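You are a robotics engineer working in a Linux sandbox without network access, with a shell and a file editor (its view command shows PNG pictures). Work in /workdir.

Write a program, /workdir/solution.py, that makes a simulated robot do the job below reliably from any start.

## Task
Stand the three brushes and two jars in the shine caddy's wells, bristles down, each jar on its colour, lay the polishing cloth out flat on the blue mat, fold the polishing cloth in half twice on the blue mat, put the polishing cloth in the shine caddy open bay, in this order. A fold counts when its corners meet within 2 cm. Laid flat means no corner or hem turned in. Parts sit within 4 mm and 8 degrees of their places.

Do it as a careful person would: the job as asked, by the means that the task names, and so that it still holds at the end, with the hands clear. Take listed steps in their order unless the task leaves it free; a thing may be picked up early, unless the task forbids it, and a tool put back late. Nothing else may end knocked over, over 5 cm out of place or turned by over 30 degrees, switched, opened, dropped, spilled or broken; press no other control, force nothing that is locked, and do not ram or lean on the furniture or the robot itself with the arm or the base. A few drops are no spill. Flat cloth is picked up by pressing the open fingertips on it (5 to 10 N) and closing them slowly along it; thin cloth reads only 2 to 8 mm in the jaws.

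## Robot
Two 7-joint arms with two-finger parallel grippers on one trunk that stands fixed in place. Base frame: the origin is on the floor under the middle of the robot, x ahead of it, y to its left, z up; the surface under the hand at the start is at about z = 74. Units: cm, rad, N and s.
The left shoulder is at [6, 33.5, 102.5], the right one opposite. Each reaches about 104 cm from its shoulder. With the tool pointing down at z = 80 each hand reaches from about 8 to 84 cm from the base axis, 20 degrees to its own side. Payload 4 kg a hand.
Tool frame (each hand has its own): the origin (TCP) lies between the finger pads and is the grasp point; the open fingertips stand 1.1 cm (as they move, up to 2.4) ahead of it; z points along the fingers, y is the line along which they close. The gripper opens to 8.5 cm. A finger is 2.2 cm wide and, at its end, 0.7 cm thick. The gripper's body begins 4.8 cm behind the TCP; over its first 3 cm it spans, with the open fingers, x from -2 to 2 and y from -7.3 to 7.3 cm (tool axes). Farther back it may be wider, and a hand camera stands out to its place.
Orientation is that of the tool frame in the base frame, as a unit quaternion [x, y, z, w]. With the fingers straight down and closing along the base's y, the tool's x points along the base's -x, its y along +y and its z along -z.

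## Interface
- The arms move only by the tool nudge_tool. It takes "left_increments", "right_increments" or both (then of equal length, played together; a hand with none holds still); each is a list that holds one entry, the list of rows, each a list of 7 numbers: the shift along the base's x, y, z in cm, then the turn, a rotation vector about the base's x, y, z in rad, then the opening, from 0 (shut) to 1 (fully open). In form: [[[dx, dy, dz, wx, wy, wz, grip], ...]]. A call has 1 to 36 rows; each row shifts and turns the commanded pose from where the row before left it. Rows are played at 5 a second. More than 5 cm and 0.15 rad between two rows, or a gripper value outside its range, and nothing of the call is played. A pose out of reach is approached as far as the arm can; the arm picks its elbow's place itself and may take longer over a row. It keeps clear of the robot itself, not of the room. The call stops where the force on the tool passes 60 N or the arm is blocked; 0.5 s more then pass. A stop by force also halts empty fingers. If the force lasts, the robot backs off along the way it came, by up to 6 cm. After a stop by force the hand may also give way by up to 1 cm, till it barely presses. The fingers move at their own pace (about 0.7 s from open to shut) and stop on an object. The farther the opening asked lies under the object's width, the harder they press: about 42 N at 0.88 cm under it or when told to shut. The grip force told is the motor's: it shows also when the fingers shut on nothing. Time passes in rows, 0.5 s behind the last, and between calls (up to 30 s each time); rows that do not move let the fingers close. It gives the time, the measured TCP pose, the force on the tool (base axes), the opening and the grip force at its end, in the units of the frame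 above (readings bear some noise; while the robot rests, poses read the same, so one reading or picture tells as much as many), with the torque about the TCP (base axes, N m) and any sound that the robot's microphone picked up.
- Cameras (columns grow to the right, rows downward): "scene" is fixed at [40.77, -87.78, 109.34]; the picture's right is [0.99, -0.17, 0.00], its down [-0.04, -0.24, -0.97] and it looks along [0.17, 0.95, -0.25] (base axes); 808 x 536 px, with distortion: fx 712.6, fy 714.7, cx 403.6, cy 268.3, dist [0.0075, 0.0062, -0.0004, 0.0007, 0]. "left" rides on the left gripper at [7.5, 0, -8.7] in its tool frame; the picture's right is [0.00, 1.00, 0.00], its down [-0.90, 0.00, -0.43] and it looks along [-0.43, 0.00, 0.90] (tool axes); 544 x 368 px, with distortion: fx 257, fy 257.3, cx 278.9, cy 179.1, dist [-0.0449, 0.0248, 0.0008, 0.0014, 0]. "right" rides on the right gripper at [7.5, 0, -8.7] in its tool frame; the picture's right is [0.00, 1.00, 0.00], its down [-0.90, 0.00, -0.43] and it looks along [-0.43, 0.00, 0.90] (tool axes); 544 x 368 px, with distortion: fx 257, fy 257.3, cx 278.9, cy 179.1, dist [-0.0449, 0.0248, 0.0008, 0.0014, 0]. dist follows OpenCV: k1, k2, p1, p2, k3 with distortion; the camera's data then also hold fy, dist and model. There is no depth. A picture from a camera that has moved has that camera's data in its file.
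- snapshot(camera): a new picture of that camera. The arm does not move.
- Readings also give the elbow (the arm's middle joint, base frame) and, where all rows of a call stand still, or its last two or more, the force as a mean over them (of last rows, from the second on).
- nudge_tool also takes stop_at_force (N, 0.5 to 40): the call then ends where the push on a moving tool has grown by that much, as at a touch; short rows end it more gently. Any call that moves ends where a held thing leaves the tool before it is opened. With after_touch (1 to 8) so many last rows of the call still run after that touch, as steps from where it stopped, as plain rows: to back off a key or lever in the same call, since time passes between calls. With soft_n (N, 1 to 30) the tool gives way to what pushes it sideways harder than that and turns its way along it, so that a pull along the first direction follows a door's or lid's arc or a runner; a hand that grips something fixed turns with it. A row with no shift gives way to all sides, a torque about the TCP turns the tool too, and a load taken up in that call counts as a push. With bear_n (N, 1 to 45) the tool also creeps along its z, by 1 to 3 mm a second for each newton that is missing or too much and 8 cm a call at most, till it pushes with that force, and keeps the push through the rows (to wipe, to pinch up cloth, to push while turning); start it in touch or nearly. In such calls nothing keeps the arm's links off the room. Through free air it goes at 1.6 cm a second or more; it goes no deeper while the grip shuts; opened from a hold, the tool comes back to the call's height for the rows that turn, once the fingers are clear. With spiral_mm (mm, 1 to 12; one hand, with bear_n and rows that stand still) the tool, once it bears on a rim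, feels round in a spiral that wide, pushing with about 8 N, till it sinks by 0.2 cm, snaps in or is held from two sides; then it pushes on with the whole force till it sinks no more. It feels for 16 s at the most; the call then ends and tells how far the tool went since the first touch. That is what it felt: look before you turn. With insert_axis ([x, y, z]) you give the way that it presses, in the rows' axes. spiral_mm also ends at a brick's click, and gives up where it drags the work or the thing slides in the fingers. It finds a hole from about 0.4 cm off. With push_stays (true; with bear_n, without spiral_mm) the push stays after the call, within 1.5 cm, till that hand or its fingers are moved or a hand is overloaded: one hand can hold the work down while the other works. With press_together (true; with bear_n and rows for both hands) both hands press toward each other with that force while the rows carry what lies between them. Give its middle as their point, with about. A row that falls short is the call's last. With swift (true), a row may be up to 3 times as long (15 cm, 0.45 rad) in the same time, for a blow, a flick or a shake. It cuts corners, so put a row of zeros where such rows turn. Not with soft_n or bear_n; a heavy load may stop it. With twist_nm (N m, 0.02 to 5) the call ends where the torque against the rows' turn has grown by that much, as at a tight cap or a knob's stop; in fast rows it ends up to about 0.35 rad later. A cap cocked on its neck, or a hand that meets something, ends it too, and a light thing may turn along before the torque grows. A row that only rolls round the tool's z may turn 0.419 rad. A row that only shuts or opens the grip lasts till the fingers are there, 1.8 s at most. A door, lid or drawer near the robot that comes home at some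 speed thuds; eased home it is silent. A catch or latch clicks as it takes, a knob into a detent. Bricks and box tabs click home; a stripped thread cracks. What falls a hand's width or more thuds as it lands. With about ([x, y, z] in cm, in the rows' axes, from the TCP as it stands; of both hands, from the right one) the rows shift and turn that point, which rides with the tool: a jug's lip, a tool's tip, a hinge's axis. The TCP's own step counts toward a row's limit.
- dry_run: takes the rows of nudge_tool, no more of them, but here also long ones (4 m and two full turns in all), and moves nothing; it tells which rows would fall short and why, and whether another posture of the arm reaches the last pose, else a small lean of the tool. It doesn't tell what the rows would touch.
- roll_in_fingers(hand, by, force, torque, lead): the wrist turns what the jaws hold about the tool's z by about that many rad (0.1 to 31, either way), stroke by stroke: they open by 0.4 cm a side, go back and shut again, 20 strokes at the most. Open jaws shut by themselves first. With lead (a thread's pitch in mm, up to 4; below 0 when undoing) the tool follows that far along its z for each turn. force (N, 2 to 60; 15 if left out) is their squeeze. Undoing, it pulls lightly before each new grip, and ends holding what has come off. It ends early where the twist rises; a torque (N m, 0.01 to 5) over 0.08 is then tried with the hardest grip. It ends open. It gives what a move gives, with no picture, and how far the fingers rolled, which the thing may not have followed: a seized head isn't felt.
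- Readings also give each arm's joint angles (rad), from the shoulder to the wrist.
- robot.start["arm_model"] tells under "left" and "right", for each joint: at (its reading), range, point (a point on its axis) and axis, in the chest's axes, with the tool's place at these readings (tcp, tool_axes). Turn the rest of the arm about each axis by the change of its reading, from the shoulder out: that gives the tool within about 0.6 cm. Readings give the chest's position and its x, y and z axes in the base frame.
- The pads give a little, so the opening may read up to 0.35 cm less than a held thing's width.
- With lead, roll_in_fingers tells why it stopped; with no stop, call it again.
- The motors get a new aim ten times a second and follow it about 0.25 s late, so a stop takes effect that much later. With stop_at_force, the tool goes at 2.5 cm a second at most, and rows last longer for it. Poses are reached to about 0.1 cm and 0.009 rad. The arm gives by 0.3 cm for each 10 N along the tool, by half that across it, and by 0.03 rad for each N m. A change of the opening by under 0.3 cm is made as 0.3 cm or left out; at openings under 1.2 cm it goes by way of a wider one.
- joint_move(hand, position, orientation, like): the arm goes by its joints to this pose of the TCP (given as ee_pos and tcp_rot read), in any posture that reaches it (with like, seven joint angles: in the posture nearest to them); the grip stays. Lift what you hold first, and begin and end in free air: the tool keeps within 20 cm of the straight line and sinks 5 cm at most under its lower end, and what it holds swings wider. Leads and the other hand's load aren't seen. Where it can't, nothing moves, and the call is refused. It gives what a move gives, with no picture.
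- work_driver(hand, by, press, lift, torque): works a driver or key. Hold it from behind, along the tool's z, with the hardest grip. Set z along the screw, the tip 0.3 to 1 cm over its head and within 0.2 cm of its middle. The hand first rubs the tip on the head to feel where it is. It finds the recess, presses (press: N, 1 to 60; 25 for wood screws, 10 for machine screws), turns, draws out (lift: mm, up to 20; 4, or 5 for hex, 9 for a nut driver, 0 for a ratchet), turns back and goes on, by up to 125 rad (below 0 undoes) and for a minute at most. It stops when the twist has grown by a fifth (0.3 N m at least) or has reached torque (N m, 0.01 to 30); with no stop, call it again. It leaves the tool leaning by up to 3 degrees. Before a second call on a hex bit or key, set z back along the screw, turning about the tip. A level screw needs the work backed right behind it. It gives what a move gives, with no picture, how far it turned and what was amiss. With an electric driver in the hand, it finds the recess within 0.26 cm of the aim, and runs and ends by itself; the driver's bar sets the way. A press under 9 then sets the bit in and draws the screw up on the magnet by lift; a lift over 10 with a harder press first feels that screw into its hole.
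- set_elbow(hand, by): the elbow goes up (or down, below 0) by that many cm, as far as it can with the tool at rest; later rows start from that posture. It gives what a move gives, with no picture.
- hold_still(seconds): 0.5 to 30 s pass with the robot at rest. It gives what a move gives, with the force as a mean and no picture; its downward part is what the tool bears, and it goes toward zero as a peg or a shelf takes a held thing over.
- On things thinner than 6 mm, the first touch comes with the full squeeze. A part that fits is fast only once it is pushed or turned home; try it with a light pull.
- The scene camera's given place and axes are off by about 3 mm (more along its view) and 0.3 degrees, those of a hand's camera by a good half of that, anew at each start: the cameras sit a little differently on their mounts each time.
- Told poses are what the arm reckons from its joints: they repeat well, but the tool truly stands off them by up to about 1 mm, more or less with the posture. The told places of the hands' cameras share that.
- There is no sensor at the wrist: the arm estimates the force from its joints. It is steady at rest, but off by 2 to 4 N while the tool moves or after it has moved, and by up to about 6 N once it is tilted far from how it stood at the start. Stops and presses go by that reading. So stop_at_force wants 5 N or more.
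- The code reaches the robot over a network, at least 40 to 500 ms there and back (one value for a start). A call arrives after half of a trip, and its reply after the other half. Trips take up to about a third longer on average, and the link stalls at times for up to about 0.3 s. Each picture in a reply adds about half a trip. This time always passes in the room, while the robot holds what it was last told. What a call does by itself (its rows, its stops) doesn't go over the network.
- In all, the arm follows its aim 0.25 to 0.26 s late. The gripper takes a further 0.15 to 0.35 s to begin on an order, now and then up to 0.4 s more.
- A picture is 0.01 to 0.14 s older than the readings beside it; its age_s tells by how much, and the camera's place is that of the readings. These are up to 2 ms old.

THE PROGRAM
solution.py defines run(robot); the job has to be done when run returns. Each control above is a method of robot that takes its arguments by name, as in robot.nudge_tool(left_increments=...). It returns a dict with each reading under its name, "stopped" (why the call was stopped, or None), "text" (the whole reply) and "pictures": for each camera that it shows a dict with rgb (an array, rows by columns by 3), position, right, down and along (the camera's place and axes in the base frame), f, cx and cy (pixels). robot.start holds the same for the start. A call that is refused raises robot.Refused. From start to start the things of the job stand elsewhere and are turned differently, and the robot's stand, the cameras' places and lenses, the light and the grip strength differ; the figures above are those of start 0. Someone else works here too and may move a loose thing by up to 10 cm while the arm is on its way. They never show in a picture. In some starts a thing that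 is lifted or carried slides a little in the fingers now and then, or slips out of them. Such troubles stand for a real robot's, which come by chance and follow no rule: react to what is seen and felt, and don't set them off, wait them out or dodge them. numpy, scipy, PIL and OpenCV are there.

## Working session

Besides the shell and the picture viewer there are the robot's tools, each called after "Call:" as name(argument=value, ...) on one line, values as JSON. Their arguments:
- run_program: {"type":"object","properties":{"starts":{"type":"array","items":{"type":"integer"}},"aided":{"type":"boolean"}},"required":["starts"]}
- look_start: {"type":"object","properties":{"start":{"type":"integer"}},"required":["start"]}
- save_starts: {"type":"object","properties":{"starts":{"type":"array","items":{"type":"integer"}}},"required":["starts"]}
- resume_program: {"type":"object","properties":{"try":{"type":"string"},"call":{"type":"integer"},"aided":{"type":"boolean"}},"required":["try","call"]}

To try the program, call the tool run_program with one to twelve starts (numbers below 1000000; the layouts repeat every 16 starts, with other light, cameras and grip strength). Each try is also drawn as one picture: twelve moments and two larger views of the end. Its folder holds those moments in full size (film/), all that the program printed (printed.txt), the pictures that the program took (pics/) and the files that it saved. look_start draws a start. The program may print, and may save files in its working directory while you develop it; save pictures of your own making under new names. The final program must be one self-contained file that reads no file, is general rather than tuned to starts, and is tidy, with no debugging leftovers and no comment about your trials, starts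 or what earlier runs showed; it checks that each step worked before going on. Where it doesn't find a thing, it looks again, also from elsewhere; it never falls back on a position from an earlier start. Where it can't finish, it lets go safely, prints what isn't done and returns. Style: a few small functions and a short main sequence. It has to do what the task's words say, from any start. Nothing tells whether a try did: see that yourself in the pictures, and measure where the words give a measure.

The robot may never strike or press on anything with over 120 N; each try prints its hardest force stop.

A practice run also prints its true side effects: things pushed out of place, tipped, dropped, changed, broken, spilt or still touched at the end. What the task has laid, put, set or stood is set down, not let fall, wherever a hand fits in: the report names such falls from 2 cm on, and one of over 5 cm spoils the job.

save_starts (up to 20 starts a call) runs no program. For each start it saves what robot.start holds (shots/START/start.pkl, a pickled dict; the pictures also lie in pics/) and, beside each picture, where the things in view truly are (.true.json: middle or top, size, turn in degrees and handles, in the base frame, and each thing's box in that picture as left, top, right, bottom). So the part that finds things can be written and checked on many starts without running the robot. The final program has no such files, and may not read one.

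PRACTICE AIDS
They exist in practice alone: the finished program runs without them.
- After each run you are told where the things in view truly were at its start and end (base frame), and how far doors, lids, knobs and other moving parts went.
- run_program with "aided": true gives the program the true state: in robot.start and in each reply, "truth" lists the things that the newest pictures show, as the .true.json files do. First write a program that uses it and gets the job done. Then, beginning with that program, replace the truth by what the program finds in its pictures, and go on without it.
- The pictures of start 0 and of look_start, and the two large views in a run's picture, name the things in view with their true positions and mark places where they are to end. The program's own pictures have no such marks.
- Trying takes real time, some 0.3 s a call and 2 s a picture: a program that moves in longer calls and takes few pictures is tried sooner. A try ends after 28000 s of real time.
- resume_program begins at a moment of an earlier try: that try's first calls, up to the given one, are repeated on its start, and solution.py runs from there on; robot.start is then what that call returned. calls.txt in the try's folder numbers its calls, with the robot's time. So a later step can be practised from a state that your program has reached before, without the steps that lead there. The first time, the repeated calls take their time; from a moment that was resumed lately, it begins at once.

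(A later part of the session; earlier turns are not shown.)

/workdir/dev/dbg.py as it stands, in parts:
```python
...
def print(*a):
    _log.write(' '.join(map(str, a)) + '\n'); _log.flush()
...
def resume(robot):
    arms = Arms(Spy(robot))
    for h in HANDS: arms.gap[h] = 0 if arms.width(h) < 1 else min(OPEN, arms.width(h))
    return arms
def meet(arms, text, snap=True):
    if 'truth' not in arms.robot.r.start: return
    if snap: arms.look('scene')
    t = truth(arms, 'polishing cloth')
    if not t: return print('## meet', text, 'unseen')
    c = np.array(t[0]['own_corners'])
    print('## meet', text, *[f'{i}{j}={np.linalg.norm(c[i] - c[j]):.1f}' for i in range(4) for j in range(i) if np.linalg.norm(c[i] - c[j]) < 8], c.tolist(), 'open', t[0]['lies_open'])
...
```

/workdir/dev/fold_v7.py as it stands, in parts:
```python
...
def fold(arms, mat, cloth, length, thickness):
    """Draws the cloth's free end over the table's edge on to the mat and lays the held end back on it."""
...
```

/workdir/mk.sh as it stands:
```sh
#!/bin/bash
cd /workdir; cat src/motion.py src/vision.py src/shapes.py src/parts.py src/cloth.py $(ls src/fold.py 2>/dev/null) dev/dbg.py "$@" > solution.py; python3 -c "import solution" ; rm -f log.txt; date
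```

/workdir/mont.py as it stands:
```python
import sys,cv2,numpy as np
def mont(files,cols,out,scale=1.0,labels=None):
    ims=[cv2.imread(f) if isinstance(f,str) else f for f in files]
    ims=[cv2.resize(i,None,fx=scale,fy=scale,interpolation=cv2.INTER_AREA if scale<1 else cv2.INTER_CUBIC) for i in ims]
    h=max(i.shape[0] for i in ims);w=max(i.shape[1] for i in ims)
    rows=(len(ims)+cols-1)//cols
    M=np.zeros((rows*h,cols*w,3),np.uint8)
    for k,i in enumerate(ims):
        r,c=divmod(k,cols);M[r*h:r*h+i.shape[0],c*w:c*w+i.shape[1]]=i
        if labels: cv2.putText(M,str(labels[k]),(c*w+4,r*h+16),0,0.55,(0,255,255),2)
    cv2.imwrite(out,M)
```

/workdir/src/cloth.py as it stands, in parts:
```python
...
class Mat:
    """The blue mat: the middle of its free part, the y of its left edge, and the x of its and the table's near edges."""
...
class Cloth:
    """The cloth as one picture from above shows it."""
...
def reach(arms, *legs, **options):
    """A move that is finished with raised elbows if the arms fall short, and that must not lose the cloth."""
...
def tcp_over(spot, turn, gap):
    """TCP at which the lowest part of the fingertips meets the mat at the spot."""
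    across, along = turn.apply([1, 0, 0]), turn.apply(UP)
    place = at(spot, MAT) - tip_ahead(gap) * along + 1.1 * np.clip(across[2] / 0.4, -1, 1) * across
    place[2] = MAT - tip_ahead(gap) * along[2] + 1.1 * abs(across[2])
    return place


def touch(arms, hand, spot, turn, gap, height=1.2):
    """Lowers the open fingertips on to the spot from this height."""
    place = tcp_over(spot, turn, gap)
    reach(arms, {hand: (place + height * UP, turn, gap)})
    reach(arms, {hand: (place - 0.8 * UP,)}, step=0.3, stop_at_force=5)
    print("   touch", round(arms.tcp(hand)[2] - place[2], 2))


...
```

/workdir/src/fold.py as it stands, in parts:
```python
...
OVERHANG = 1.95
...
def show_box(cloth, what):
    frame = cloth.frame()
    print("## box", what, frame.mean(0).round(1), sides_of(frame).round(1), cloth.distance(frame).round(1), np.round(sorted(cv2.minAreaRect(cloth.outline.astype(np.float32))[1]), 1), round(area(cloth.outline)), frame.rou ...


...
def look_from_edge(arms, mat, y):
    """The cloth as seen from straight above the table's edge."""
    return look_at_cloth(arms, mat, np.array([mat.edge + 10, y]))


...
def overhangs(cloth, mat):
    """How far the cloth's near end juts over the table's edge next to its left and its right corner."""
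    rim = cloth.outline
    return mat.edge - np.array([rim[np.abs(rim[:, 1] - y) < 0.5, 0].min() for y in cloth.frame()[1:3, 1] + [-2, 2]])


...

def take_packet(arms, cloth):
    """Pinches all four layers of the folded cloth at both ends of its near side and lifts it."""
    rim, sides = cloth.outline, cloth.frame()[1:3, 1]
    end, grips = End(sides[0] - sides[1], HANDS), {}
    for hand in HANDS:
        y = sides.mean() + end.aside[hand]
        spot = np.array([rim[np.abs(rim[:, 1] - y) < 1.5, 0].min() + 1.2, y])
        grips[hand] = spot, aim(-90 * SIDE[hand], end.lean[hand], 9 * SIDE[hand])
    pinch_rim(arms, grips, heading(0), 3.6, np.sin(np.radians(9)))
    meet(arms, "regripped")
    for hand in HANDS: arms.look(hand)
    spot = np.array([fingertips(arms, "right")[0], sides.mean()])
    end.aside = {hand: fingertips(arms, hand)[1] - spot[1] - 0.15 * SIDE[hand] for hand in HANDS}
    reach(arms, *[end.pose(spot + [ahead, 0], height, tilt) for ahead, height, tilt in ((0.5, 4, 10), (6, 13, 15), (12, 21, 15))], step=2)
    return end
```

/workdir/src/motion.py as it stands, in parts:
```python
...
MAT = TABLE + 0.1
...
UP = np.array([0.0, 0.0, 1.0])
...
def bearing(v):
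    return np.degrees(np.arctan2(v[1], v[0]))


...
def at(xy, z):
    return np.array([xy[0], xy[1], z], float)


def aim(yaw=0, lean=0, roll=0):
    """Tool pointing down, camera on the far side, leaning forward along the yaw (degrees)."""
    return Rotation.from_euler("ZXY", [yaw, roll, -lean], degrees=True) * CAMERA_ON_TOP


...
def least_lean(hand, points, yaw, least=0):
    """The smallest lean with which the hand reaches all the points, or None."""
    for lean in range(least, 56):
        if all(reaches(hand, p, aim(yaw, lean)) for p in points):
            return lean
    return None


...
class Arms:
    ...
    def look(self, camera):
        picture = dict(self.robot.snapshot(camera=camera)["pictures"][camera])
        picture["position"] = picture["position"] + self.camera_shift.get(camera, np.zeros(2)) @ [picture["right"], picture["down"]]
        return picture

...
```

```bash
cd /workdir; cat src/parts.py; cat src/shapes.py src/vision.py; cat dev/dbg.py; cat dev/u5.py; cat r.sh sl.sh
```

```text
# ---------------------------------------------------------------- standing the parts in the caddy

Part = namedtuple("Part", "name shape tipped height discs radius width grip sure")
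JAR_PART = Part("jar", JAR, TIPPED_JARS, 4.2, [0], 2.4, 4.8, 4.6, 0.7)
BRUSH_PART = Part("shine brush", BRUSH, [], 4.0, [-3.4, 0, 3.4], 2.0, 3.6, 4.6, 0.55)
DAUBER_PART = Part("dauber brush", DAUBER, TIPPED_DAUBERS, 7.8, [0], 1.5, 1.75, 7.2, 0.58)
GRIP_LEAN = 35
HOVER = TABLE + 12.5


def look_down(arms, spot, z, yaw=0, lean=25, gap=OPEN):
    """A picture by the right hand from straight above the spot."""
    turn = aim(yaw, lean)
    arms.move({"right": (at(arms.place["right"], max(arms.place["right"][2], HOVER)),)},
              {"right": (at(spot[:2] - turn.apply(CAMERA)[:2], z), turn, gap)}, rest=1)
    return arms.look("right")


def view_caddy(arms, near=None):
    """The caddy's pose and a picture from above it."""
    for spot in [near] * (near is not None) + list(np.array([(69.0, -22), (66, -36), (66, -6)])):
        picture = look_down(arms, spot, TABLE + 24)
        caddy, agreement = CADDY.find(picture, [TABLE], spot, half=(30, 30))[0]
        if np.linalg.norm(caddy[:2] - spot[:2]) > 4 and agreement > 0.3:
            picture = look_down(arms, caddy, TABLE + 24)
            caddy, agreement = CADDY.fit(picture, caddy, 0.8)
        print("## caddy", caddy, round(agreement, 2))
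        if agreement > 0.35:
            return caddy, picture
    raise Failed("the caddy was not found")


def views_around(arms, caddy, picture):
    """The picture in hand, then pictures from other places around the caddy."""
    yield picture
    for shift in ((6, 10), (6, -10), (-12, 8), (-12, -8)):
        yield look_down(arms, caddy[:2] + shift, TABLE + 24)


def redness(picture, spot, z):
    colours = sample(picture, [[at(spot[:2] + 1.3 * heading(a), z) for a in range(0, 360, 10)]])[0] + 4.0
    return np.percentile(colours[:, 0] / colours[:, 2], 70)


def place_of(caddy, well):
    """The pose of a part that stands in the well."""
    return np.array([*spot_on(caddy, *well), caddy[2] + CADDY_FLOOR, caddy[3]])


def apart(pose, others, distance):
    return all(np.linalg.norm(pose[:2] - other[:2]) > distance for other in others)


def upright_parts(picture, caddy, part, seated):
    """Poses of the parts of one kind that stand upright outside the wells given as seated."""
    found = part.shape.find(picture, caddy[2] + np.array([0.5, CADDY_HEIGHT]), caddy, 4)
    print("##  ", part.name, [(pose.round(1).tolist(), round(agreement, 2)) for pose, agreement in found[:3]])
    return [pose for pose, agreement in found
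            if agreement > part.sure and apart(pose, [place_of(caddy, well) for well in seated], 2.0)]


def is_seated(picture, caddy, part, well):
    pose, agreement = part.shape.fit(picture, place_of(caddy, well), 0.3, level=True)
    print("## seated?", part.name, pose - place_of(caddy, well), round(agreement, 2))
    return agreement > 0.75 * part.sure and np.linalg.norm(pose[:2] - spot_on(caddy, *well)) < 0.35


def grip_part(arms, part, place, turn, gap):
    """Comes down on the place with open fingers and shuts them."""
    arms.move({"right": (at(place, max(HOVER, place[2] + 3)), turn, gap)})
    if not arms.move({"right": (place,)}, step=0.6, stop_at_force=6) and arms.tcp("right")[2] > place[2] + 0.8:
        raise Failed(f"the fingers met something on their way to the {part.name}")
    arms.move({"right": (None, None, 0)}, rest=1)
    print("## width", arms.width("right"))
    if arms.width("right") < part.width - 0.7:
        raise Failed(f"the {part.name} was missed")


def take_part(arms, part, pose, yaw):
    """Looks at an upright part from close by and grips it."""
    gap = part.width + 1.8
    pose, agreement = part.shape.fit(look_down(arms, pose, HOVER, yaw, GRIP_LEAN, gap + 1), pose, 0.8)
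    print("## close", pose, round(agreement, 2), true_pose(arms, pose))
    if agreement < 0.7 * part.sure:
        raise Failed(f"the {part.name} has been moved")
    grip_part(arms, part, pose[:3] + part.grip * UP, aim(pose[3] if part is BRUSH_PART else yaw, GRIP_LEAN), gap)


def bring(arms, part, *legs, **options):
    """A move after which the right hand must still hold the part."""
    arms.move(*({"right": leg} for leg in legs), **options)
    if arms.width("right") < 0.3 * part.width or "left the tool" in arms.reading["text"]:
        raise Failed(f"the {part.name} slipped out of the fingers")


def carry_level(part, pose, caddy, well, others):
    """The lowest level for the part's foot at which it clears the caddy and the other parts on its way."""
    corner = spot_on(caddy, 1, well[1])
    way = np.vstack([np.linspace(pose[:2], corner, 20), np.linspace(corner, spot_on(caddy, *well), 10)])
    way = np.vstack([way + u * heading(caddy[3]) for u in part.discs])
    tops = [place[2] + other.height + 0.8 for other, place in others for u in other.discs
            if np.linalg.norm(way - spot_on(place, u, 0), axis=1).min() < part.radius + other.radius + 0.7]
    return max([caddy[2] + CADDY_HEIGHT + 1.4, pose[2] + 1.5] + tops)


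def sight_well(arms, part, caddy, well, z):
    """Holds the part short of its well; the poses of the caddy and of the part as one picture shows them."""
    for _ in range(3):
        bring(arms, part, (at(spot_on(caddy, 1, well[1]), z), aim(caddy[3], GRIP_LEAN)), ease=True, rest=1, step=3)
        picture = arms.look("right")
        seen, agreement = CADDY.fit(picture, caddy, 0.6)
        if agreement > 0.3:
            break
        caddy = CADDY.find(picture, [TABLE], caddy, half=(30, 30))[0][0]
    else:
        raise Failed("the wells are not in sight")
    held, part_seen = np.array([*arms.tcp("right") - part.grip * UP, caddy[3]]), 0
    if part is not DAUBER_PART:
        held, part_seen = part.shape.fit(picture, held, 0.6)
    print("## held", held, round(part_seen, 2), true_pose(arms, held), "caddy", round(agreement, 2), true_pose(arms, seen, 1))
    return seen, held


def seat_part(arms, part, caddy, well, level):
    """Carries the held part over its well, lines it up by sight and lowers it in; True if it went in."""
    z = level + part.grip
    bring(arms, part, (at(arms.place["right"], z),), ease=True, step=1.5)
    caddy, held = sight_well(arms, part, caddy, well, z)
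    goal = place_of(caddy, well)[:3] + arms.place["right"] - held[:3]
    turn = aim(angles(arms.turn["right"])[0] + (caddy[3] - held[3]) * (part is BRUSH_PART), GRIP_LEAN)
    bring(arms, part, (at(goal, z), turn), (goal + 3.2 * UP,), ease=True, step=3)
    bring(arms, part, (goal - 0.5 * UP,), step=0.25, stop_at_force=6)
    print("## lowered", arms.tcp("right") - goal, arms.force("right"))
    if arms.tcp("right")[2] > goal[2] + 1.3:
        bring(arms, part, (), rest=1, bear_n=8, spiral_mm=4, insert_axis=[0, 0, -1])
        print("## spiral", arms.tcp("right") - goal, arms.force("right"))
    return arms.tcp("right")[2] < goal[2] + 1.3


def set_in_bay(arms, part, caddy, others, turn):
    """Lowers the held part on to the freest spot of the bay."""
    def room(spot):
        return min([9] + [np.linalg.norm(spot_on(caddy, *spot) - spot_on(pose, u, 0)) for other, pose in others for u in other.discs])
    spot = spot_on(caddy, *max([(u, v) for u in (-10.5, -7, -3.5) for v in (0, -3.5, 3.5)], key=room))
    bring(arms, part, (at(arms.place["right"], HOVER + 1),), (at(spot, HOVER + 1), turn), ease=True, step=3)
    bring(arms, part, (at(spot, caddy[2] + CADDY_FLOOR + 0.5),), step=0.4, stop_at_force=5)


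def release_part(arms):
    if arms.gap["right"] == 0:
        arms.move({"right": (None, None, min(arms.width("right") + 1.3, OPEN))}, rest=1)
    arms.move({"right": (at(arms.place["right"], max(arms.place["right"][2], HOVER)),)}, step=2)


def find_tipped(picture, caddy, part, middle, half, taken):
    """(agreement, pose, tilt, height of the middle) of what looks most like a part that has tipped over."""
    wells = [place_of(caddy, well) for well in JAR_WELLS]
    return max([(0, None, 0, 0)] + [(agreement, pose, tilt, height) for shape, tilt, height in part.tipped
                for pose, agreement in shape.find(picture, [caddy[2] + CADDY_FLOOR], middle, 4, half)
                if apart(pose, taken, 3) and apart(pose, wells, 1.5)], key=lambda found: found[0])


def stand_up(arms, part, caddy, pose, others):
    """Grips a tipped part across its axis, turns it upright as far as the arm allows and sets it in the bay."""
    agreement, pose, tilt, height = find_tipped(look_down(arms, pose, HOVER + 3), caddy, part, pose, (9, 9), [p for _, p in others])
    print("## tipped", agreement, pose, tilt, height, truth(arms, part.name))
    if agreement < 0.5:
        raise Failed(f"the {part.name} is not to be made out")
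    yaw = wrap(pose[3], 180)
    by = min(tilt, 98) * (1 if abs(wrap(pose[3])) <= 90 or part is JAR_PART and tilt >= 90 else -1)
    lean = np.clip(20 - by / 2, -22, 60)
    place = at(pose, max(pose[2] + height, caddy[2] + CADDY_FLOOR + 2.3))
    if not reaches("right", at(place, HOVER), aim(yaw, lean)):
        lean, by = GRIP_LEAN, 0
    grip_part(arms, part, place, aim(yaw, lean), part.width + 2.2)
    set_in_bay(arms, part, caddy, others, aim(0, lean + by))


def next_step(arms, caddy, picture, jobs, seated):
    """Seats the first part that stands ready, else stands one up that has tipped over."""
    todo = [(part, well) for part, well in jobs if well not in seated]
    for picture in views_around(arms, caddy, picture):
        loose = [(part, pose) for part in {part.name: part for part, _ in todo}.values()
                 for pose in upright_parts(picture, caddy, part, seated)]
        others = loose + [(part, place_of(caddy, well)) for part, well in jobs if well in seated]
        for part, well in todo:
            poses = [pose for kind, pose in loose if kind is part and (part is not JAR_PART or
                     (redness(picture, pose, pose[2] + part.height) > 1.3) == (well == jobs[-2][1]))]
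            if poses:
                pose = min(poses, key=lambda pose: pose[1])
                others = [other for other in others if other[1] is not pose]
                level = max(carry_level(part, pose, caddy, well, others), (caddy[2] + 7) * (len(loose) < len(todo)))
                take_part(arms, part, pose, caddy[3])
                if seat_part(arms, part, caddy, well, level):
                    return seated.append(well)
                return set_in_bay(arms, part, caddy, others, arms.turn["right"])
        for part, _ in todo:
            agreement, pose = find_tipped(picture, caddy, part, caddy, (27, 20), [pose for _, pose in others])[:2]
            if agreement > 0.55:
                return stand_up(arms, part, caddy, pose, others)
    raise Failed(f"the {todo[0][0].name} was not found")


def stand_parts(arms):
    """Stands the brushes and jars in their wells, in an order that leaves room for the fingers."""
    caddy, _ = view_caddy(arms)
    caddy, picture = view_caddy(arms, caddy)
    black, brown = sorted(JAR_WELLS, key=lambda well: redness(picture, place_of(caddy, well), caddy[2] + CADDY_FLOOR))
    jobs = [(DAUBER_PART, DAUBER_WELLS[0]), (BRUSH_PART, BRUSH_SLOT), (DAUBER_PART, DAUBER_WELLS[1]),
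            (JAR_PART, brown), (JAR_PART, black)]
    seated = []
    for _ in range(20):
        try:
            next_step(arms, caddy, picture, jobs, seated)
        except Failed as trouble:
            print("## trouble", trouble)
        release_part(arms)
        if len(seated) == len(jobs):
            picture = look_down(arms, spot_on(caddy, 9, 0), TABLE + 20)
            caddy = CADDY.fit(picture, caddy, 0.6)[0]
            seated = [well for part, well in jobs if is_seated(picture, caddy, part, well)]
            if len(seated) == len(jobs):
                return caddy
        caddy, picture = view_caddy(arms, caddy)
    raise Failed("not all parts stand in their wells")


# ---------------------------------------------------------------- finding rigid things by their edges
# A pose is (x, y, z of the foot, yaw). An edge point is (u, v, normal u, normal v, lowest and highest height);
# its normal points to the side where the thing's tint is weaker.

def circle(u, v, radius, low, high, sign=1):
    return [[*([u, v] + radius * heading(a)), *(sign * heading(a)), low, high] for a in range(0, 360, 12)]


def oblong(u, v, long, wide, low, high, sign=1):
    across, along = (np.linspace(0.6 - size / 2, size / 2 - 0.6, 6 + int(1.5 * size)) for size in (wide, long))
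    return ([[u + s * long / 2, v + t, s * sign, 0, low, high] for s in (1, -1) for t in across]
            + [[u + t, v + s * wide / 2, 0, s * sign, low, high] for s in (1, -1) for t in along])


def leaning(profile, tilt):
    """Edges, seen from above, of a round thing given as (height, radius) that leans along u; and its middle's height."""
    heights = np.linspace(profile[0][0], profile[-1][0], 60)
    rings = [[[*(np.interp(h, *np.transpose(profile)) * heading(a)), h - heights.mean()] for a in range(0, 360, 6)] for h in heights]
    points = Rotation.from_euler("y", tilt, degrees=True).apply(np.vstack(rings))
    middle, cells = -points[:, 2].min(), np.round(points[:, :2] / 0.05).astype(np.int32) + 120
    mask = np.zeros((240, 240), np.uint8)
    for ring in cells.reshape(60, -1, 2):
        cv2.fillConvexPoly(mask, ring, 1)
    mask = cv2.morphologyEx(mask, cv2.MORPH_CLOSE, disc(3))
    rim = (cv2.findContours(mask, cv2.RETR_EXTERNAL, cv2.CHAIN_APPROX_NONE)[0][0][:, 0] - 120) * 0.05
    edges = []
    for spot, step in zip(rim[::6], (np.roll(rim, -4, 0) - np.roll(rim, 4, 0))[::6]):
        away = np.linalg.norm(points[:, :2] - spot, axis=1)
        near = points[away < away.min() + 0.04, 2] + middle
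        edges.append([*spot, *unit([-step[1], step[0]]), near.min(), near.max()])
    return edges, middle


def axes_of(pose):
    return np.array([heading(pose[3]), heading(pose[3] + 90)])


def spot_on(pose, u, v):
    return pose[:2] + np.array([u, v]) @ axes_of(pose)


class Shape:
    """The edges of a thing, and the mix of colour channels in which they show."""

    def __init__(self, tint, edges, contrast, cell, yaws=(0,)):
        self.tint, self.edges = np.array(tint, np.float32), np.array(edges)
        self.contrast, self.cell, self.yaws = contrast, cell, yaws

    def shade(self, rgb):
        return np.log(rgb.astype(np.float32) + 12) @ self.tint

    def slopes(self, plan):
        """How the tint falls off across a map, with weak edges damped and strong ones levelled."""
        down, across = np.gradient(-cv2.GaussianBlur(self.shade(plan.rgb), (0, 0), 1.0))
        return np.array([across, down]) / (np.hypot(across, down) + self.contrast / 6)

    def search(self, picture, foot, low, high, count=1):
        """The likeliest poses of the thing, standing on the level foot between the corners low and high."""
        heights = np.round(self.edges[:, 4:].sum(1) / self.cell / 10) * self.cell * 5
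        plans = {height: Plan(picture, foot + height, low, high, self.cell) for height in set(heights)}
        slopes = {height: self.slopes(plan) for height, plan in plans.items()}
        half = int(np.linalg.norm(self.edges[:, :2], axis=1).max() / self.cell) + 1
        scores = []
        for yaw in self.yaws:
            scores.append(0)
            for height, slope in slopes.items():
                edges, axes = self.edges[heights == height], axes_of([0, 0, 0, yaw])
                column, row = np.round(edges[:, :2] @ axes / self.cell).astype(int).T + half
                for layer, weights in zip(slope, (edges[:, 2:4] @ axes).T):
                    kernel = np.zeros((2 * half + 1, 2 * half + 1), np.float32)
                    np.add.at(kernel, (row, column), weights)
                    scores[-1] += cv2.filter2D(layer, -1, kernel, borderType=cv2.BORDER_CONSTANT)
        best, turn, xy = np.max(scores, 0), np.argmax(scores, 0), plans[heights[0]].xy
        poses = []
        for _ in range(count):
            cell = np.unravel_index(np.argmax(best), best.shape)
            poses.append(np.array([*xy[cell], foot, self.yaws[turn[cell]]]))
            best[np.linalg.norm(xy - xy[cell], axis=2) < 2] = -np.inf
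        return poses

    def fit(self, picture, pose, reach=0.5, level=False):
        """The pose that best explains the edges near a guess, and the share of the edge points that agree."""
        pose = np.array(pose, float)
        for span in (reach, 0.6 * reach, 0.2, 0.15, 0.15):
            arm, normal = self.edges[:, :2] @ axes_of(pose), self.edges[:, 2:4] @ axes_of(pose)
            outward = np.sum((pose[:2] + arm - picture["position"][:2]) * normal, axis=1)
            z = pose[2] + np.where(outward < 0, self.edges[:, 4], self.edges[:, 5])
            steps = np.arange(-span - 0.1, span + 0.101, 0.02)
            xy = (pose[:2] + arm)[:, None] + steps[:, None] * normal[:, None]
            shade = cv2.GaussianBlur(self.shade(sample(picture, np.dstack([xy, 0 * xy[..., 0] + z[:, None]]))), (9, 1), 2)
            drop = shade[:, :-10] - shade[:, 10:]
            offset, weight = steps[5 + np.argmax(drop, 1)], np.clip(drop.max(1) / self.contrast, 0, 1)
            rates = np.column_stack([normal, outward / (picture["position"][2] - z) * (not level), np.radians(
                arm[:, 0] * normal[:, 1] - arm[:, 1] * normal[:, 0]) * (len(self.yaws) > 1)])
            change = least_squares(lambda d: np.r_[weight * (rates @ d - offset), 0.1 * d], np.zeros(4),
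                                   loss="cauchy", f_scale=span / 4).x
            pose += change
        return pose, np.mean((weight > 0.5) & (np.abs(rates @ change - offset) < 0.09))

    def find(self, picture, feet, middle, count=1, half=(27, 20)):
        """Fitted poses with their agreement, the best first and no two at one place."""
        low, high = np.subtract(middle[:2], half), np.add(middle[:2], half)
        fits = [self.fit(picture, pose, 3 * self.cell) for foot in feet for pose in self.search(picture, foot, low, high, count)]
        found = []
        for pose, agreement in sorted(fits, key=lambda fit: -fit[1]):
            if all(np.linalg.norm(pose[:2] - other[:2]) > 2.5 for other, _ in found):
                found.append((pose, agreement))
        return found


JAR_WELLS, DAUBER_WELLS, BRUSH_SLOT = [(7.4, 5.6), (14.6, 5.6)], [(14.6, -0.2), (7.4, -0.2)], (11.0, -6.0)
BAY_MIDDLE, BAY_LONG, BAY_WIDE = -6.65, 21.3, 16.8
CADDY_HEIGHT, CADDY_FLOOR = 2.8, 0.8

CADDY = Shape([1, 0, -0.6], oblong(0, 0, 36, 18.2, 2.8, 2.8) + oblong(*BRUSH_SLOT, 10.2, 3.8, 2.8, 2.8, -1)
              + sum((circle(*well, 2.5, 2.8, 2.8, -1) for well in JAR_WELLS), [])
              + sum((circle(*well, 1.6, 2.8, 2.8, -1) for well in DAUBER_WELLS), []), 0.1, 0.3, range(-90, 91, 2))
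JAR = Shape([0, 1, 0], circle(0, 0, 1.93, 4.2, 4.2) + circle(0, 0, 1.68, 4.2, 4.2, -1), 0.08, 0.08)
DAUBER = Shape([0, 1, 0], circle(0, 0, 1.5, 1.5, 2.6) + circle(0, 0, 0.87, 7.0, 7.0), 0.1, 0.1)
BRUSH = Shape([1, -2, 1], oblong(0, 0, 10, 3.6, 2.2, 3.5), 0.15, 0.2, range(-90, 90, 4))


def tipped_shapes(tint, profile, tilts, contrast):
    """(shape, tilt, height of the middle) of a round thing at each of the tilts."""
    outlines = [leaning(profile, tilt) for tilt in tilts]
    return [(Shape(tint, edges, contrast, 0.2, range(-180, 180, 12) if tilt % 180 else (0,)), tilt, middle)
            for tilt, (edges, middle) in zip(tilts, outlines)]


TIPPED_JARS = tipped_shapes([0, 0, -1], [(0, 2.4), (4.2, 2.4)], (40, 90, 180), 0.3)
TIPPED_DAUBERS = tipped_shapes([0, 1, 0], [(1.45, 1.5), (2.7, 1.5), (3.3, 0.75), (6.4, 0.78), (7.1, 0.87), (7.6, 0.7), (7.8, 0.3)],
                               (25, 50, 75, 98), 0.1)

# ---------------------------------------------------------------- pictures

def project(picture, points):
    """Pixel coordinates of points given in the base frame."""
    ray = np.asarray(points, float) - picture["position"]
    depth = np.maximum(ray @ picture["along"], 1e-3)
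    x = np.clip(ray @ picture["right"] / depth, -2, 2)
    y = np.clip(ray @ picture["down"] / depth, -2, 2)
    k1, k2, p1, p2, k3 = picture["dist"]
    r2 = x * x + y * y
    gain = 1 + r2 * (k1 + r2 * (k2 + r2 * k3))
    u = x * gain + 2 * p1 * x * y + p2 * (r2 + 2 * x * x)
    v = y * gain + 2 * p2 * x * y + p1 * (r2 + 2 * y * y)
    return np.stack([picture["f"] * u + picture["cx"], picture["fy"] * v + picture["cy"]], -1)


def rays(picture, pixels):
    """Unit directions in the base frame of the lines of sight through the pixels."""
    lens = np.array([[picture["f"], 0, picture["cx"]], [0, picture["fy"], picture["cy"]], [0, 0, 1]])
    flat = cv2.undistortPoints(np.asarray(pixels, float).reshape(-1, 1, 2), lens, np.asarray(picture["dist"], float))
    sight = flat[:, 0] @ np.array([picture["right"], picture["down"]]) + picture["along"]
    return sight / np.linalg.norm(sight, axis=1, keepdims=True)


def sample(picture, points):
    """Colours that the picture shows at a 2-D array of points; black outside it."""
    pixels = project(picture, points).astype(np.float32)
    return cv2.remap(picture["rgb"], pixels[..., 0], pixels[..., 1], cv2.INTER_LINEAR)


class Plan:
    """A picture redrawn as a map of the level plane at height z."""

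    def __init__(self, picture, z, low, high, cell=0.1):
        self.low, self.cell = np.array(low, float), cell
        x, y = np.meshgrid(np.arange(low[0], high[0], cell), np.arange(low[1], high[1], cell))
        self.xy = np.dstack([x, y])
        self.rgb = sample(picture, np.dstack([x, y, np.full_like(x, z)]))

    def lookup(self, layer, spots):
        """The values of a layer of this map at spots given in cm."""
        cells = np.clip(np.round((spots - self.low) / self.cell).astype(int), 0, np.array(layer.shape[1::-1]) - 1)
        return layer[cells[..., 1], cells[..., 0]]

    def outlines(self, mask, least_area):
        """Outlines of the mask's patches in cm, the largest first."""
        mask = cv2.morphologyEx(mask.astype(np.uint8), cv2.MORPH_OPEN, np.ones((3, 3), np.uint8))
        found = cv2.findContours(mask, cv2.RETR_EXTERNAL, cv2.CHAIN_APPROX_NONE)[0]
        found = [c[:, 0] * self.cell + self.low for c in found]
        return sorted((c for c in found if area(c) > least_area), key=area, reverse=True)


def area(outline):
    return cv2.contourArea(outline.astype(np.float32))


def disc(radius):
    return cv2.getStructuringElement(cv2.MORPH_ELLIPSE, (2 * radius + 1, 2 * radius + 1))


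def channels(rgb):
    return cv2.split(cv2.GaussianBlur(rgb, (0, 0), 1.0).astype(np.float32) + 4)


def green(rgb):
    r, g, b = channels(rgb)
    return (g > 1.17 * r) & (g > 1.04 * b) & (g > 25)


def blue(rgb):
    r, g, b = channels(rgb)
    return (b > 1.45 * r) & (b > 1.2 * g) & (b > 40)


# ---- debugging
import time, pickle
_log = open('log.txt', 'w')
def print(*a):
    _log.write(' '.join(map(str, a)) + '\n'); _log.flush()
np.set_printoptions(precision=2, suppress=True, legacy='1.25')
class Spy:
    def __init__(s, robot):
        s.r = robot; s.n = 0; s.Refused = robot.Refused; s.start = robot.start; s.truth = robot.start.get('truth', []); s.t0 = time.time()
        if 'left_ee_pos' not in s.start: s.start = robot.hold_still(seconds=0.5)
    def __getattr__(s, name):
        def call(**kw):
            L = getattr(s.r, name)(**kw); s.n += 1
            s.truth = L.get('truth', [])
            if name == 'snapshot':
                print(f"[{s.n}] snap {kw['camera']}")
            elif 'time_s' in L:
                hs = [h for h in ('left', 'right') if h + '_increments' in kw]
                print(f"[{s.n}] t={L['time_s']}/{time.time()-s.t0:.0f}{' STOP' if L['stopped'] else ''}", *[f"{h[0]} p={L[h+'_ee_pos']} a={angles(Rotation.from_quat(L[h+'_tcp_rot'])).round().astype(int).tolist()} f={L[h+'_ft_force']} gap={L[h+'_finger_gap']} e={np.round(L[h+'_elbow']).astype(int).tolist()} q={np.round(L[h+'_joint angles'],1).tolist()}" for h in hs])
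                extra = [l[:120] for l in L['text'].split('\n') if not l.startswith(('time_s', 'left_', 'right_', 'chest', 'left joints', 'right joints')) and 'as much as was asked' not in l and 'stops so far' not in l]
                if extra: print('   !!', extra)
            return L
        return call
def truth(arms, name):
    return [t for t in arms.robot.truth if t['name'] == name]
def mark(arms, text, snap=True):
    if snap and 'truth' in arms.robot.r.start: arms.look('scene')
    t = truth(arms, 'polishing cloth')
    if not t: return print('##', text)
    c = np.array(t[0]['own_corners'])
    tips = {h: arms.tcp(h) + 1.6 * arms.turn[h].apply(UP) for h in HANDS if arms.gap[h] == 0}
    near = {h[0]: (int(np.argmin(np.linalg.norm(c - p, axis=1))), round(float(np.min(np.linalg.norm(c - p, axis=1))), 1)) for h, p in tips.items()}
    print('##', text, near, c.tolist(), 'open', t[0]['lies_open'], 'top', t[0]['top_z'], 'edges', np.linalg.norm(c - np.roll(c, -1, 0), axis=1).round(1))
def resume(robot):
    arms = Arms(Spy(robot))
    for h in HANDS: arms.gap[h] = 0 if arms.width(h) < 1 else min(OPEN, arms.width(h))
    return arms
def meet(arms, text, snap=True):
    if 'truth' not in arms.robot.r.start: return
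    if snap: arms.look('scene')
    t = truth(arms, 'polishing cloth')
    if not t: return print('## meet', text, 'unseen')
    c = np.array(t[0]['own_corners'])
    print('## meet', text, *[f'{i}{j}={np.linalg.norm(c[i] - c[j]):.1f}' for i in range(4) for j in range(i) if np.linalg.norm(c[i] - c[j]) < 8], c.tolist(), 'open', t[0]['lies_open'])
def true_pose(arms, pose, caddy=0):
    names = ('shine caddy',) if caddy else ('black cream jar', 'brown cream jar', 'dauber brush', 'shine brush')
    ts = [t for t in arms.robot.truth if t['name'] in names]
    if not ts: return ''
    t = min(ts, key=lambda t: np.linalg.norm(pose[:2] - t['centre'][:2]))
    return f"err {pose[:3] - [*t['centre'][:2], t['foot_top_z'][0]]} yaw {wrap(pose[3] - t['yaw'], 90):.1f} tilt {t['tilt']}"
def see(arms, mat, name):
    cloth = look_at_cloth(arms, mat); mark(arms, 'look'); print('## STEP', name); meet(arms, name, False); show_box(cloth, name)
    return cloth
def close_up(arms, mat, cloth):
    corner = cloth.frame()[0]
    turn = aim(-20, 30)
    reach(arms, {'left': (at(corner - [4, -1], MAT + 6), turn, OPEN)}, rest=1)
    print('## hand stack'); arms.look('left')
def run(robot):
    arms = Arms(Spy(robot))
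    key = int(abs(robot.start['left_ee_pos'][0]) * 100 + 0.5)
    DEEP[0] = key % 2 == 0
    TILTS[:] = np.roll([10, 22, 35], key // 2 % 3).tolist()
    LIMIT[0] = 520
    print('## deep', DEEP[0], TILTS)
    arms.turn_cameras_up()
    arms.move({'right': ([50, -38, 102], aim(30, 30))})
    try:
        mat = find_mat(arms)
        print('## mat', mat.middle, mat.left)
        centre_cameras(arms, mat)
        try:
            cloth = spread(arms, mat)
        except Failed:
            cloth = look_at_cloth(arms, mat)
            if flaw(cloth) > 1.8: raise
        fold_lengthwise(arms, mat, cloth)
        cloth = see(arms, mat, 'f1')
        fold_crosswise(arms, mat, cloth)
        cloth = see(arms, mat, 'f2')
        close_up(arms, mat, cloth)
        take_packet(arms, mat, cloth)
        lay_packet(arms, mat.above(-13.5, 0, 0), 0, INTO_BAY)
        leave_packet(arms)
        cloth = see(arms, mat, 'moved')
        close_up(arms, mat, cloth)
    except Failed as trouble:
        print('## FAILED', trouble)
#!/bin/bash
cd /workdir; R=$(ls -d runs/* | tail -1); echo $R; grep -v '^\[.*snap' $R/log.txt | grep -e '^##' -e '!!' ${2:+-e "$2"} | grep -v "as far as the arm can: row 1'" | sed -E 's/^## meet (\[[^]]*\]).*/   meet \1/; s/ top [0-9.]+//; s/, approached as far as the arm can//' | tr -d "'" | cut -c1-200 | tail -${1:-30}
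#!/bin/bash
# short log of a batch
for r in /workdir/runs/$1*; do echo "== $(basename $r) $(grep -o 't=[0-9./]*' $r/log.txt | tail -1)"; grep -e '^##' -e '!!' $r/log.txt | grep -v "as far as the arm can: row 1'" | grep -E -- "${2:-.}" | sed -E "s/\[\[.*\]\]//; s/top [0-9.]+ //; s/^## //; s/edges.*//; s/\{\}//; s/'//g; s/ +/ /g; s/, approached as far as the arm can: row [0-9]+ \(row [0-9]+//; s/(!!.{60}).*/\1/; s/: \(/:/g; s/\)//g; s/open /o/; s/False //" | uniq | tr '\n' ';' | cut -c1-${3:-900}; echo; done
```

```bash
cd /workdir; cp src/fold.py dev/fold_v9.py; python3 - <<'E'
s=open('src/fold.py').read()
i=s.index('def take_packet')
s=s[:i]+'''def push_to_edge(arms, mat, cloth):
    """The left hand pushes the folded cloth by its far crease, and the right one watches, till the hems jut evenly."""
    frame = cloth.frame()
    spot, yaw = frame[[0, 3]].mean(0) + [2.2, 0], bearing(frame[0] - frame[3]) - 90
    lean = least_lean("left", [at(spot, MAT + 8)], yaw - 20, 5)
    reach(arms, {"left": (tcp_over(spot, aim(yaw, lean), 8) + 8 * UP, aim(yaw, lean), 8)})
    reach(arms, {"right": (at([mat.edge - 1.5, spot[1] - 13], MAT + 20), aim(0, 28))})
    touch(arms, "left", spot, aim(yaw, lean), 8, 2)
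    reach(arms, {"left": (arms.place["left"] + [-1.5, 0, 0.08],)}, step=0.5)
    for _ in range(12):
        short = OVERHANG - overhangs(Cloth(arms.look("right"), mat), mat)
        print("## short", short, round(yaw), arms.place["left"])
        meet(arms, "pushed")
        if short.max() < 0.3 or short.min() < -0.4:
            break
        yaw = np.clip(yaw + np.clip(5 * (short[0] - short[1]), -7, 7), -25, 25)
        reach(arms, {"left": (arms.place["left"] - [np.clip(short.mean(), 0, 1.5), 0, 0], aim(yaw, lean))}, step=0.5)
    reach(arms, {"left": (arms.place["left"] + [2.5, 0, 0],)}, {"left": (arms.place["left"] + [2.5, 0, 8],)}, step=1)
    return look_from_edge(arms, mat, spot[1])
'''
open('src/fold.py','w').write(s)
E
cat > dev/e49.py <<'E'

def run(robot):
    arms = resume(robot)
    mat = Mat([70.7, 3.2], 20.8, 52.8, 48.78)
    arms.camera_shift = {'left': np.array([0.08, 0.32]), 'right': np.array([0.02, 0])}
    cloth = Cloth(arms.look('left'), mat)
    cloth = push_to_edge(arms, mat, cloth)
    meet(arms, 'end'); show_box(cloth, 'end'); print('## juts', overhangs(cloth, mat))
E
./mk.sh dev/e49.py
```

```text
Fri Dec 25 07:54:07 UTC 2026
```

Call:
resume_program(try="088_start11", call=192, aided=true)

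```text
start 11: the program ran to its end; ended at 374 s after 43 calls; force stops 0; side effects: none; picture: runs/097_start11/film.png
truly, at the start (base frame, cm): black cream jar middle [65.2, -23.6, 76.9], turned 0.0 degrees; brown cream jar middle [57.4, -23.6, 76.9], turned 0.0 degrees; dauber brush middle [71.8, -23.3, 78.7], turned -90.0 degrees; dauber brush middle [71.8, -31.3, 78.7], turned -90.0 degrees; shine brush middle [61.2, -31.3, 76.8], turned 0.0 degrees; polishing cloth middle [78.1, -6.7, 76.0], its own corners [[73.6, 1.4, 74.2], [69.3, -7.6, 74.5], [84.9, -9.7, 74.2], [84.1, 0.9, 74.3]], 24% lying open; blue mat top [70.8, 3.0, 74.1], turned -90.0 degrees; shine caddy open bay top [64.3, -27.3, 74.8], turned 0.0 degrees; navy cream jar middle [57.3, 26.3, 76.1], turned -90.0 degrees; thumb nut middle [55.8, -41.2, 74.7], turned -90.0 degrees; suede brush middle [68.3, 26.3, 76.0], turned -2.0 degrees; spacer middle [55.8, -46.8, 75.7], turned -90.0 degrees; thumb nut middle [62.0, -41.2, 74.7], turned -90.0 degrees; spacer middle [62.0, -46.8, 75.7], turned -90.0 degrees; sole brush middle [56.3, -56.5, 76.0], turned -88.0 degrees; thumb nut middle [68.2, -41.2, 74.7], turned -90.0 degrees
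truly, at the end (base frame, cm): black cream jar middle [65.2, -23.6, 76.9], turned 0.0 degrees; brown cream jar middle [57.4, -23.6, 76.9], turned 0.0 degrees; dauber brush middle [71.8, -23.3, 78.7], turned -90.0 degrees; dauber brush middle [71.8, -31.3, 78.7], turned -90.0 degrees; shine brush middle [61.2, -31.3, 76.8], turned 0.0 degrees; polishing cloth middle [52.9, 3.0, 74.6], its own corners [[47.7, -2.3, 71.3], [47.2, -2.2, 70.7], [46.3, -1.5, 70.6], [46.6, -1.3, 71.9]], 23% lying open; blue mat top [70.8, 3.0, 74.1], turned -90.0 degrees; shine caddy open bay top [64.3, -27.3, 74.8], turned 0.0 degrees; thumb nut middle [55.8, -41.2, 74.7], turned -90.0 degrees; thumb nut middle [62.0, -41.2, 74.7], turned -90.0 degrees; spacer middle [55.8, -46.8, 75.7], turned -90.0 degrees; spacer middle [62.0, -46.8, 75.7], turned -90.0 degrees; thumb nut middle [68.2, -41.2, 74.7], turned -90.0 degrees; shine caddy middle [71.0, -27.3, 75.4], turned 0.0 degrees; spacer middle [68.2, -46.8, 75.7], turned -90.0 degrees; thumb nut middle [74.4, -41.2, 74.7], turned -90.0 degrees
truly, parts that move: brown carton right bottom flap turns from 90 (shut) to 0 (open) degrees: -0 at the start, -0 to -0 on the way, -0 at the end; brown carton right wall turns from 90 (shut) to 0 (open) degrees: 2 at the start, 2 to 2 on the way, 2 at the end
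```

```bash
cd /workdir; ./r.sh 40; cat dev/pm.py
```

```text
runs/097_start11
## short [8.17 8.47] 2 [71.97  2.58 75.62]
## meet pushed 10=0.6 20=1.5 21=1.1 30=0.9 31=1.0 32=1.3 [[56.4, -5.1, 74.2], [55.9, -5.4, 74.3], [55.1, -4.8, 74.8], [56.4, -4.8, 75.0]] open 0.26
## short [7.47 7.97] 0 [70.47  2.58 75.62]
## meet pushed 10=0.6 20=1.4 21=1.1 30=0.9 31=1.1 32=1.2 [[55.9, -5.2, 74.2], [55.4, -5.5, 74.3], [54.6, -4.9, 74.7], [55.8, -4.8, 75.0]] open 0.25
## short [7.27 7.87] -2 [68.97  2.58 75.62]
## meet pushed 10=0.6 20=1.4 21=1.1 30=0.9 31=1.0 32=1.1 [[55.9, -5.2, 74.2], [55.4, -5.6, 74.3], [54.6, -5.0, 74.7], [55.7, -4.9, 75.0]] open 0.23
## short [7.17 7.87] -5 [67.47  2.58 75.62]
## meet pushed 10=0.6 20=1.3 21=1.0 30=0.8 31=1.1 32=1.2 [[55.9, -5.2, 74.2], [55.4, -5.6, 74.3], [54.6, -5.0, 74.4], [55.7, -4.7, 74.8]] open 0.21
## short [6.97 7.97] -9 [65.97  2.58 75.62]
## meet pushed 10=0.4 20=1.1 21=0.9 30=1.1 31=1.3 32=1.4 [[55.9, -5.2, 74.2], [55.6, -5.5, 74.3], [54.8, -5.0, 74.4], [56.0, -4.5, 75.0]] open 0.18
## short [6.47 7.77] -14 [64.47  2.58 75.62]
## meet pushed 10=0.3 20=1.3 21=1.2 30=1.5 31=1.5 32=1.7 [[55.8, -5.2, 74.2], [55.7, -5.4, 74.4], [54.6, -4.9, 74.7], [56.0, -4.2, 75.3]] open 0.16
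## short [5.37 7.07] -20 [62.97  2.58 75.62]
## meet pushed 10=0.7 20=1.6 21=1.2 30=2.6 31=2.0 32=2.0 [[55.2, -5.1, 74.2], [55.0, -5.1, 74.9], [53.8, -4.8, 74.9], [54.7, -3.7, 76.3]] open 0.15
## short [4.07 5.27] -25 [61.47  2.58 75.62]
## meet pushed 10=0.7 20=1.5 21=1.2 30=2.7 31=2.1 32=2.0 [[53.3, -4.6, 74.2], [53.1, -4.6, 74.9], [52.0, -4.2, 74.9], [52.8, -3.1, 76.4]] open 0.15
## short [2.57 3.47] -25 [59.97  2.58 75.62]
## meet pushed 10=0.8 20=1.7 21=1.3 30=2.7 31=2.1 32=2.1 [[51.6, -4.3, 74.2], [51.3, -4.2, 74.9], [50.1, -3.8, 74.8], [51.0, -2.8, 76.4]] open 0.15
## short [1.27 1.97] -25 [58.47  2.58 75.62]
## meet pushed 10=0.7 20=1.7 21=1.2 30=2.6 31=2.0 32=2.0 [[50.0, -4.1, 74.1], [49.6, -4.0, 74.7], [48.5, -3.5, 74.7], [49.5, -2.7, 76.2]] open 0.15
## short [-0.33 -0.83] -25 [56.97  2.58 75.62]
## meet pushed 10=0.4 20=1.8 21=1.4 30=1.9 31=1.8 32=1.7 [[47.0, -3.1, 73.8], [46.6, -3.1, 74.0], [45.5, -2.4, 74.4], [46.8, -1.9, 75.3]] open 0.17
## meet end 10=0.8 20=1.8 21=1.1 30=1.6 31=1.6 32=1.3 [[47.7, -2.3, 71.3], [47.2, -2.2, 70.7], [46.3, -1.5, 70.6], [46.6, -1.3, 71.9]] open 0.23
## box end [53.2  3.2] [16.8 12.  12.8 13.9] [1.3 0.8 0.8 0.2] [13.4 16. ] 184 [[62.6, 8.3], [46.0, 10.6], [46.0, -1.3], [58.3, -4.9]]
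## juts [2.78 2.78]
"""python3 dev/pm.py RUNDIR first count cols [x0 y0 w]: montage of a run's pictures; scene pictures cropped."""
import sys,glob,cv2,os
sys.path[:0]=['.','dev']
from mont import *
R=glob.glob('runs/'+sys.argv[1]+'*')[0]
fs=sorted([f for f in glob.glob(R+'/pics/*.png') if '000_' not in f],key=lambda x:int(os.path.basename(x).split('_')[0]))
a,n,cols=map(int,sys.argv[2:5]); x0,y0,w=map(int,sys.argv[5:8]) if len(sys.argv)>5 else (330,230,300)
fs=fs[a:][:n]
ims=[]
for f in fs:
    im=cv2.imread(f)
    if 'scene' in f: im=im[y0:y0+w*368//544,x0:x0+w]
    ims.append(cv2.resize(im,(480,325),interpolation=cv2.INTER_CUBIC))
mont(ims,cols,'v/a.png',1.0,[os.path.basename(f) for f in fs])
```

```bash
cd /workdir; python3 dev/pm.py 097 -24 24 4 300 260 340
```

```text
(no output)
```

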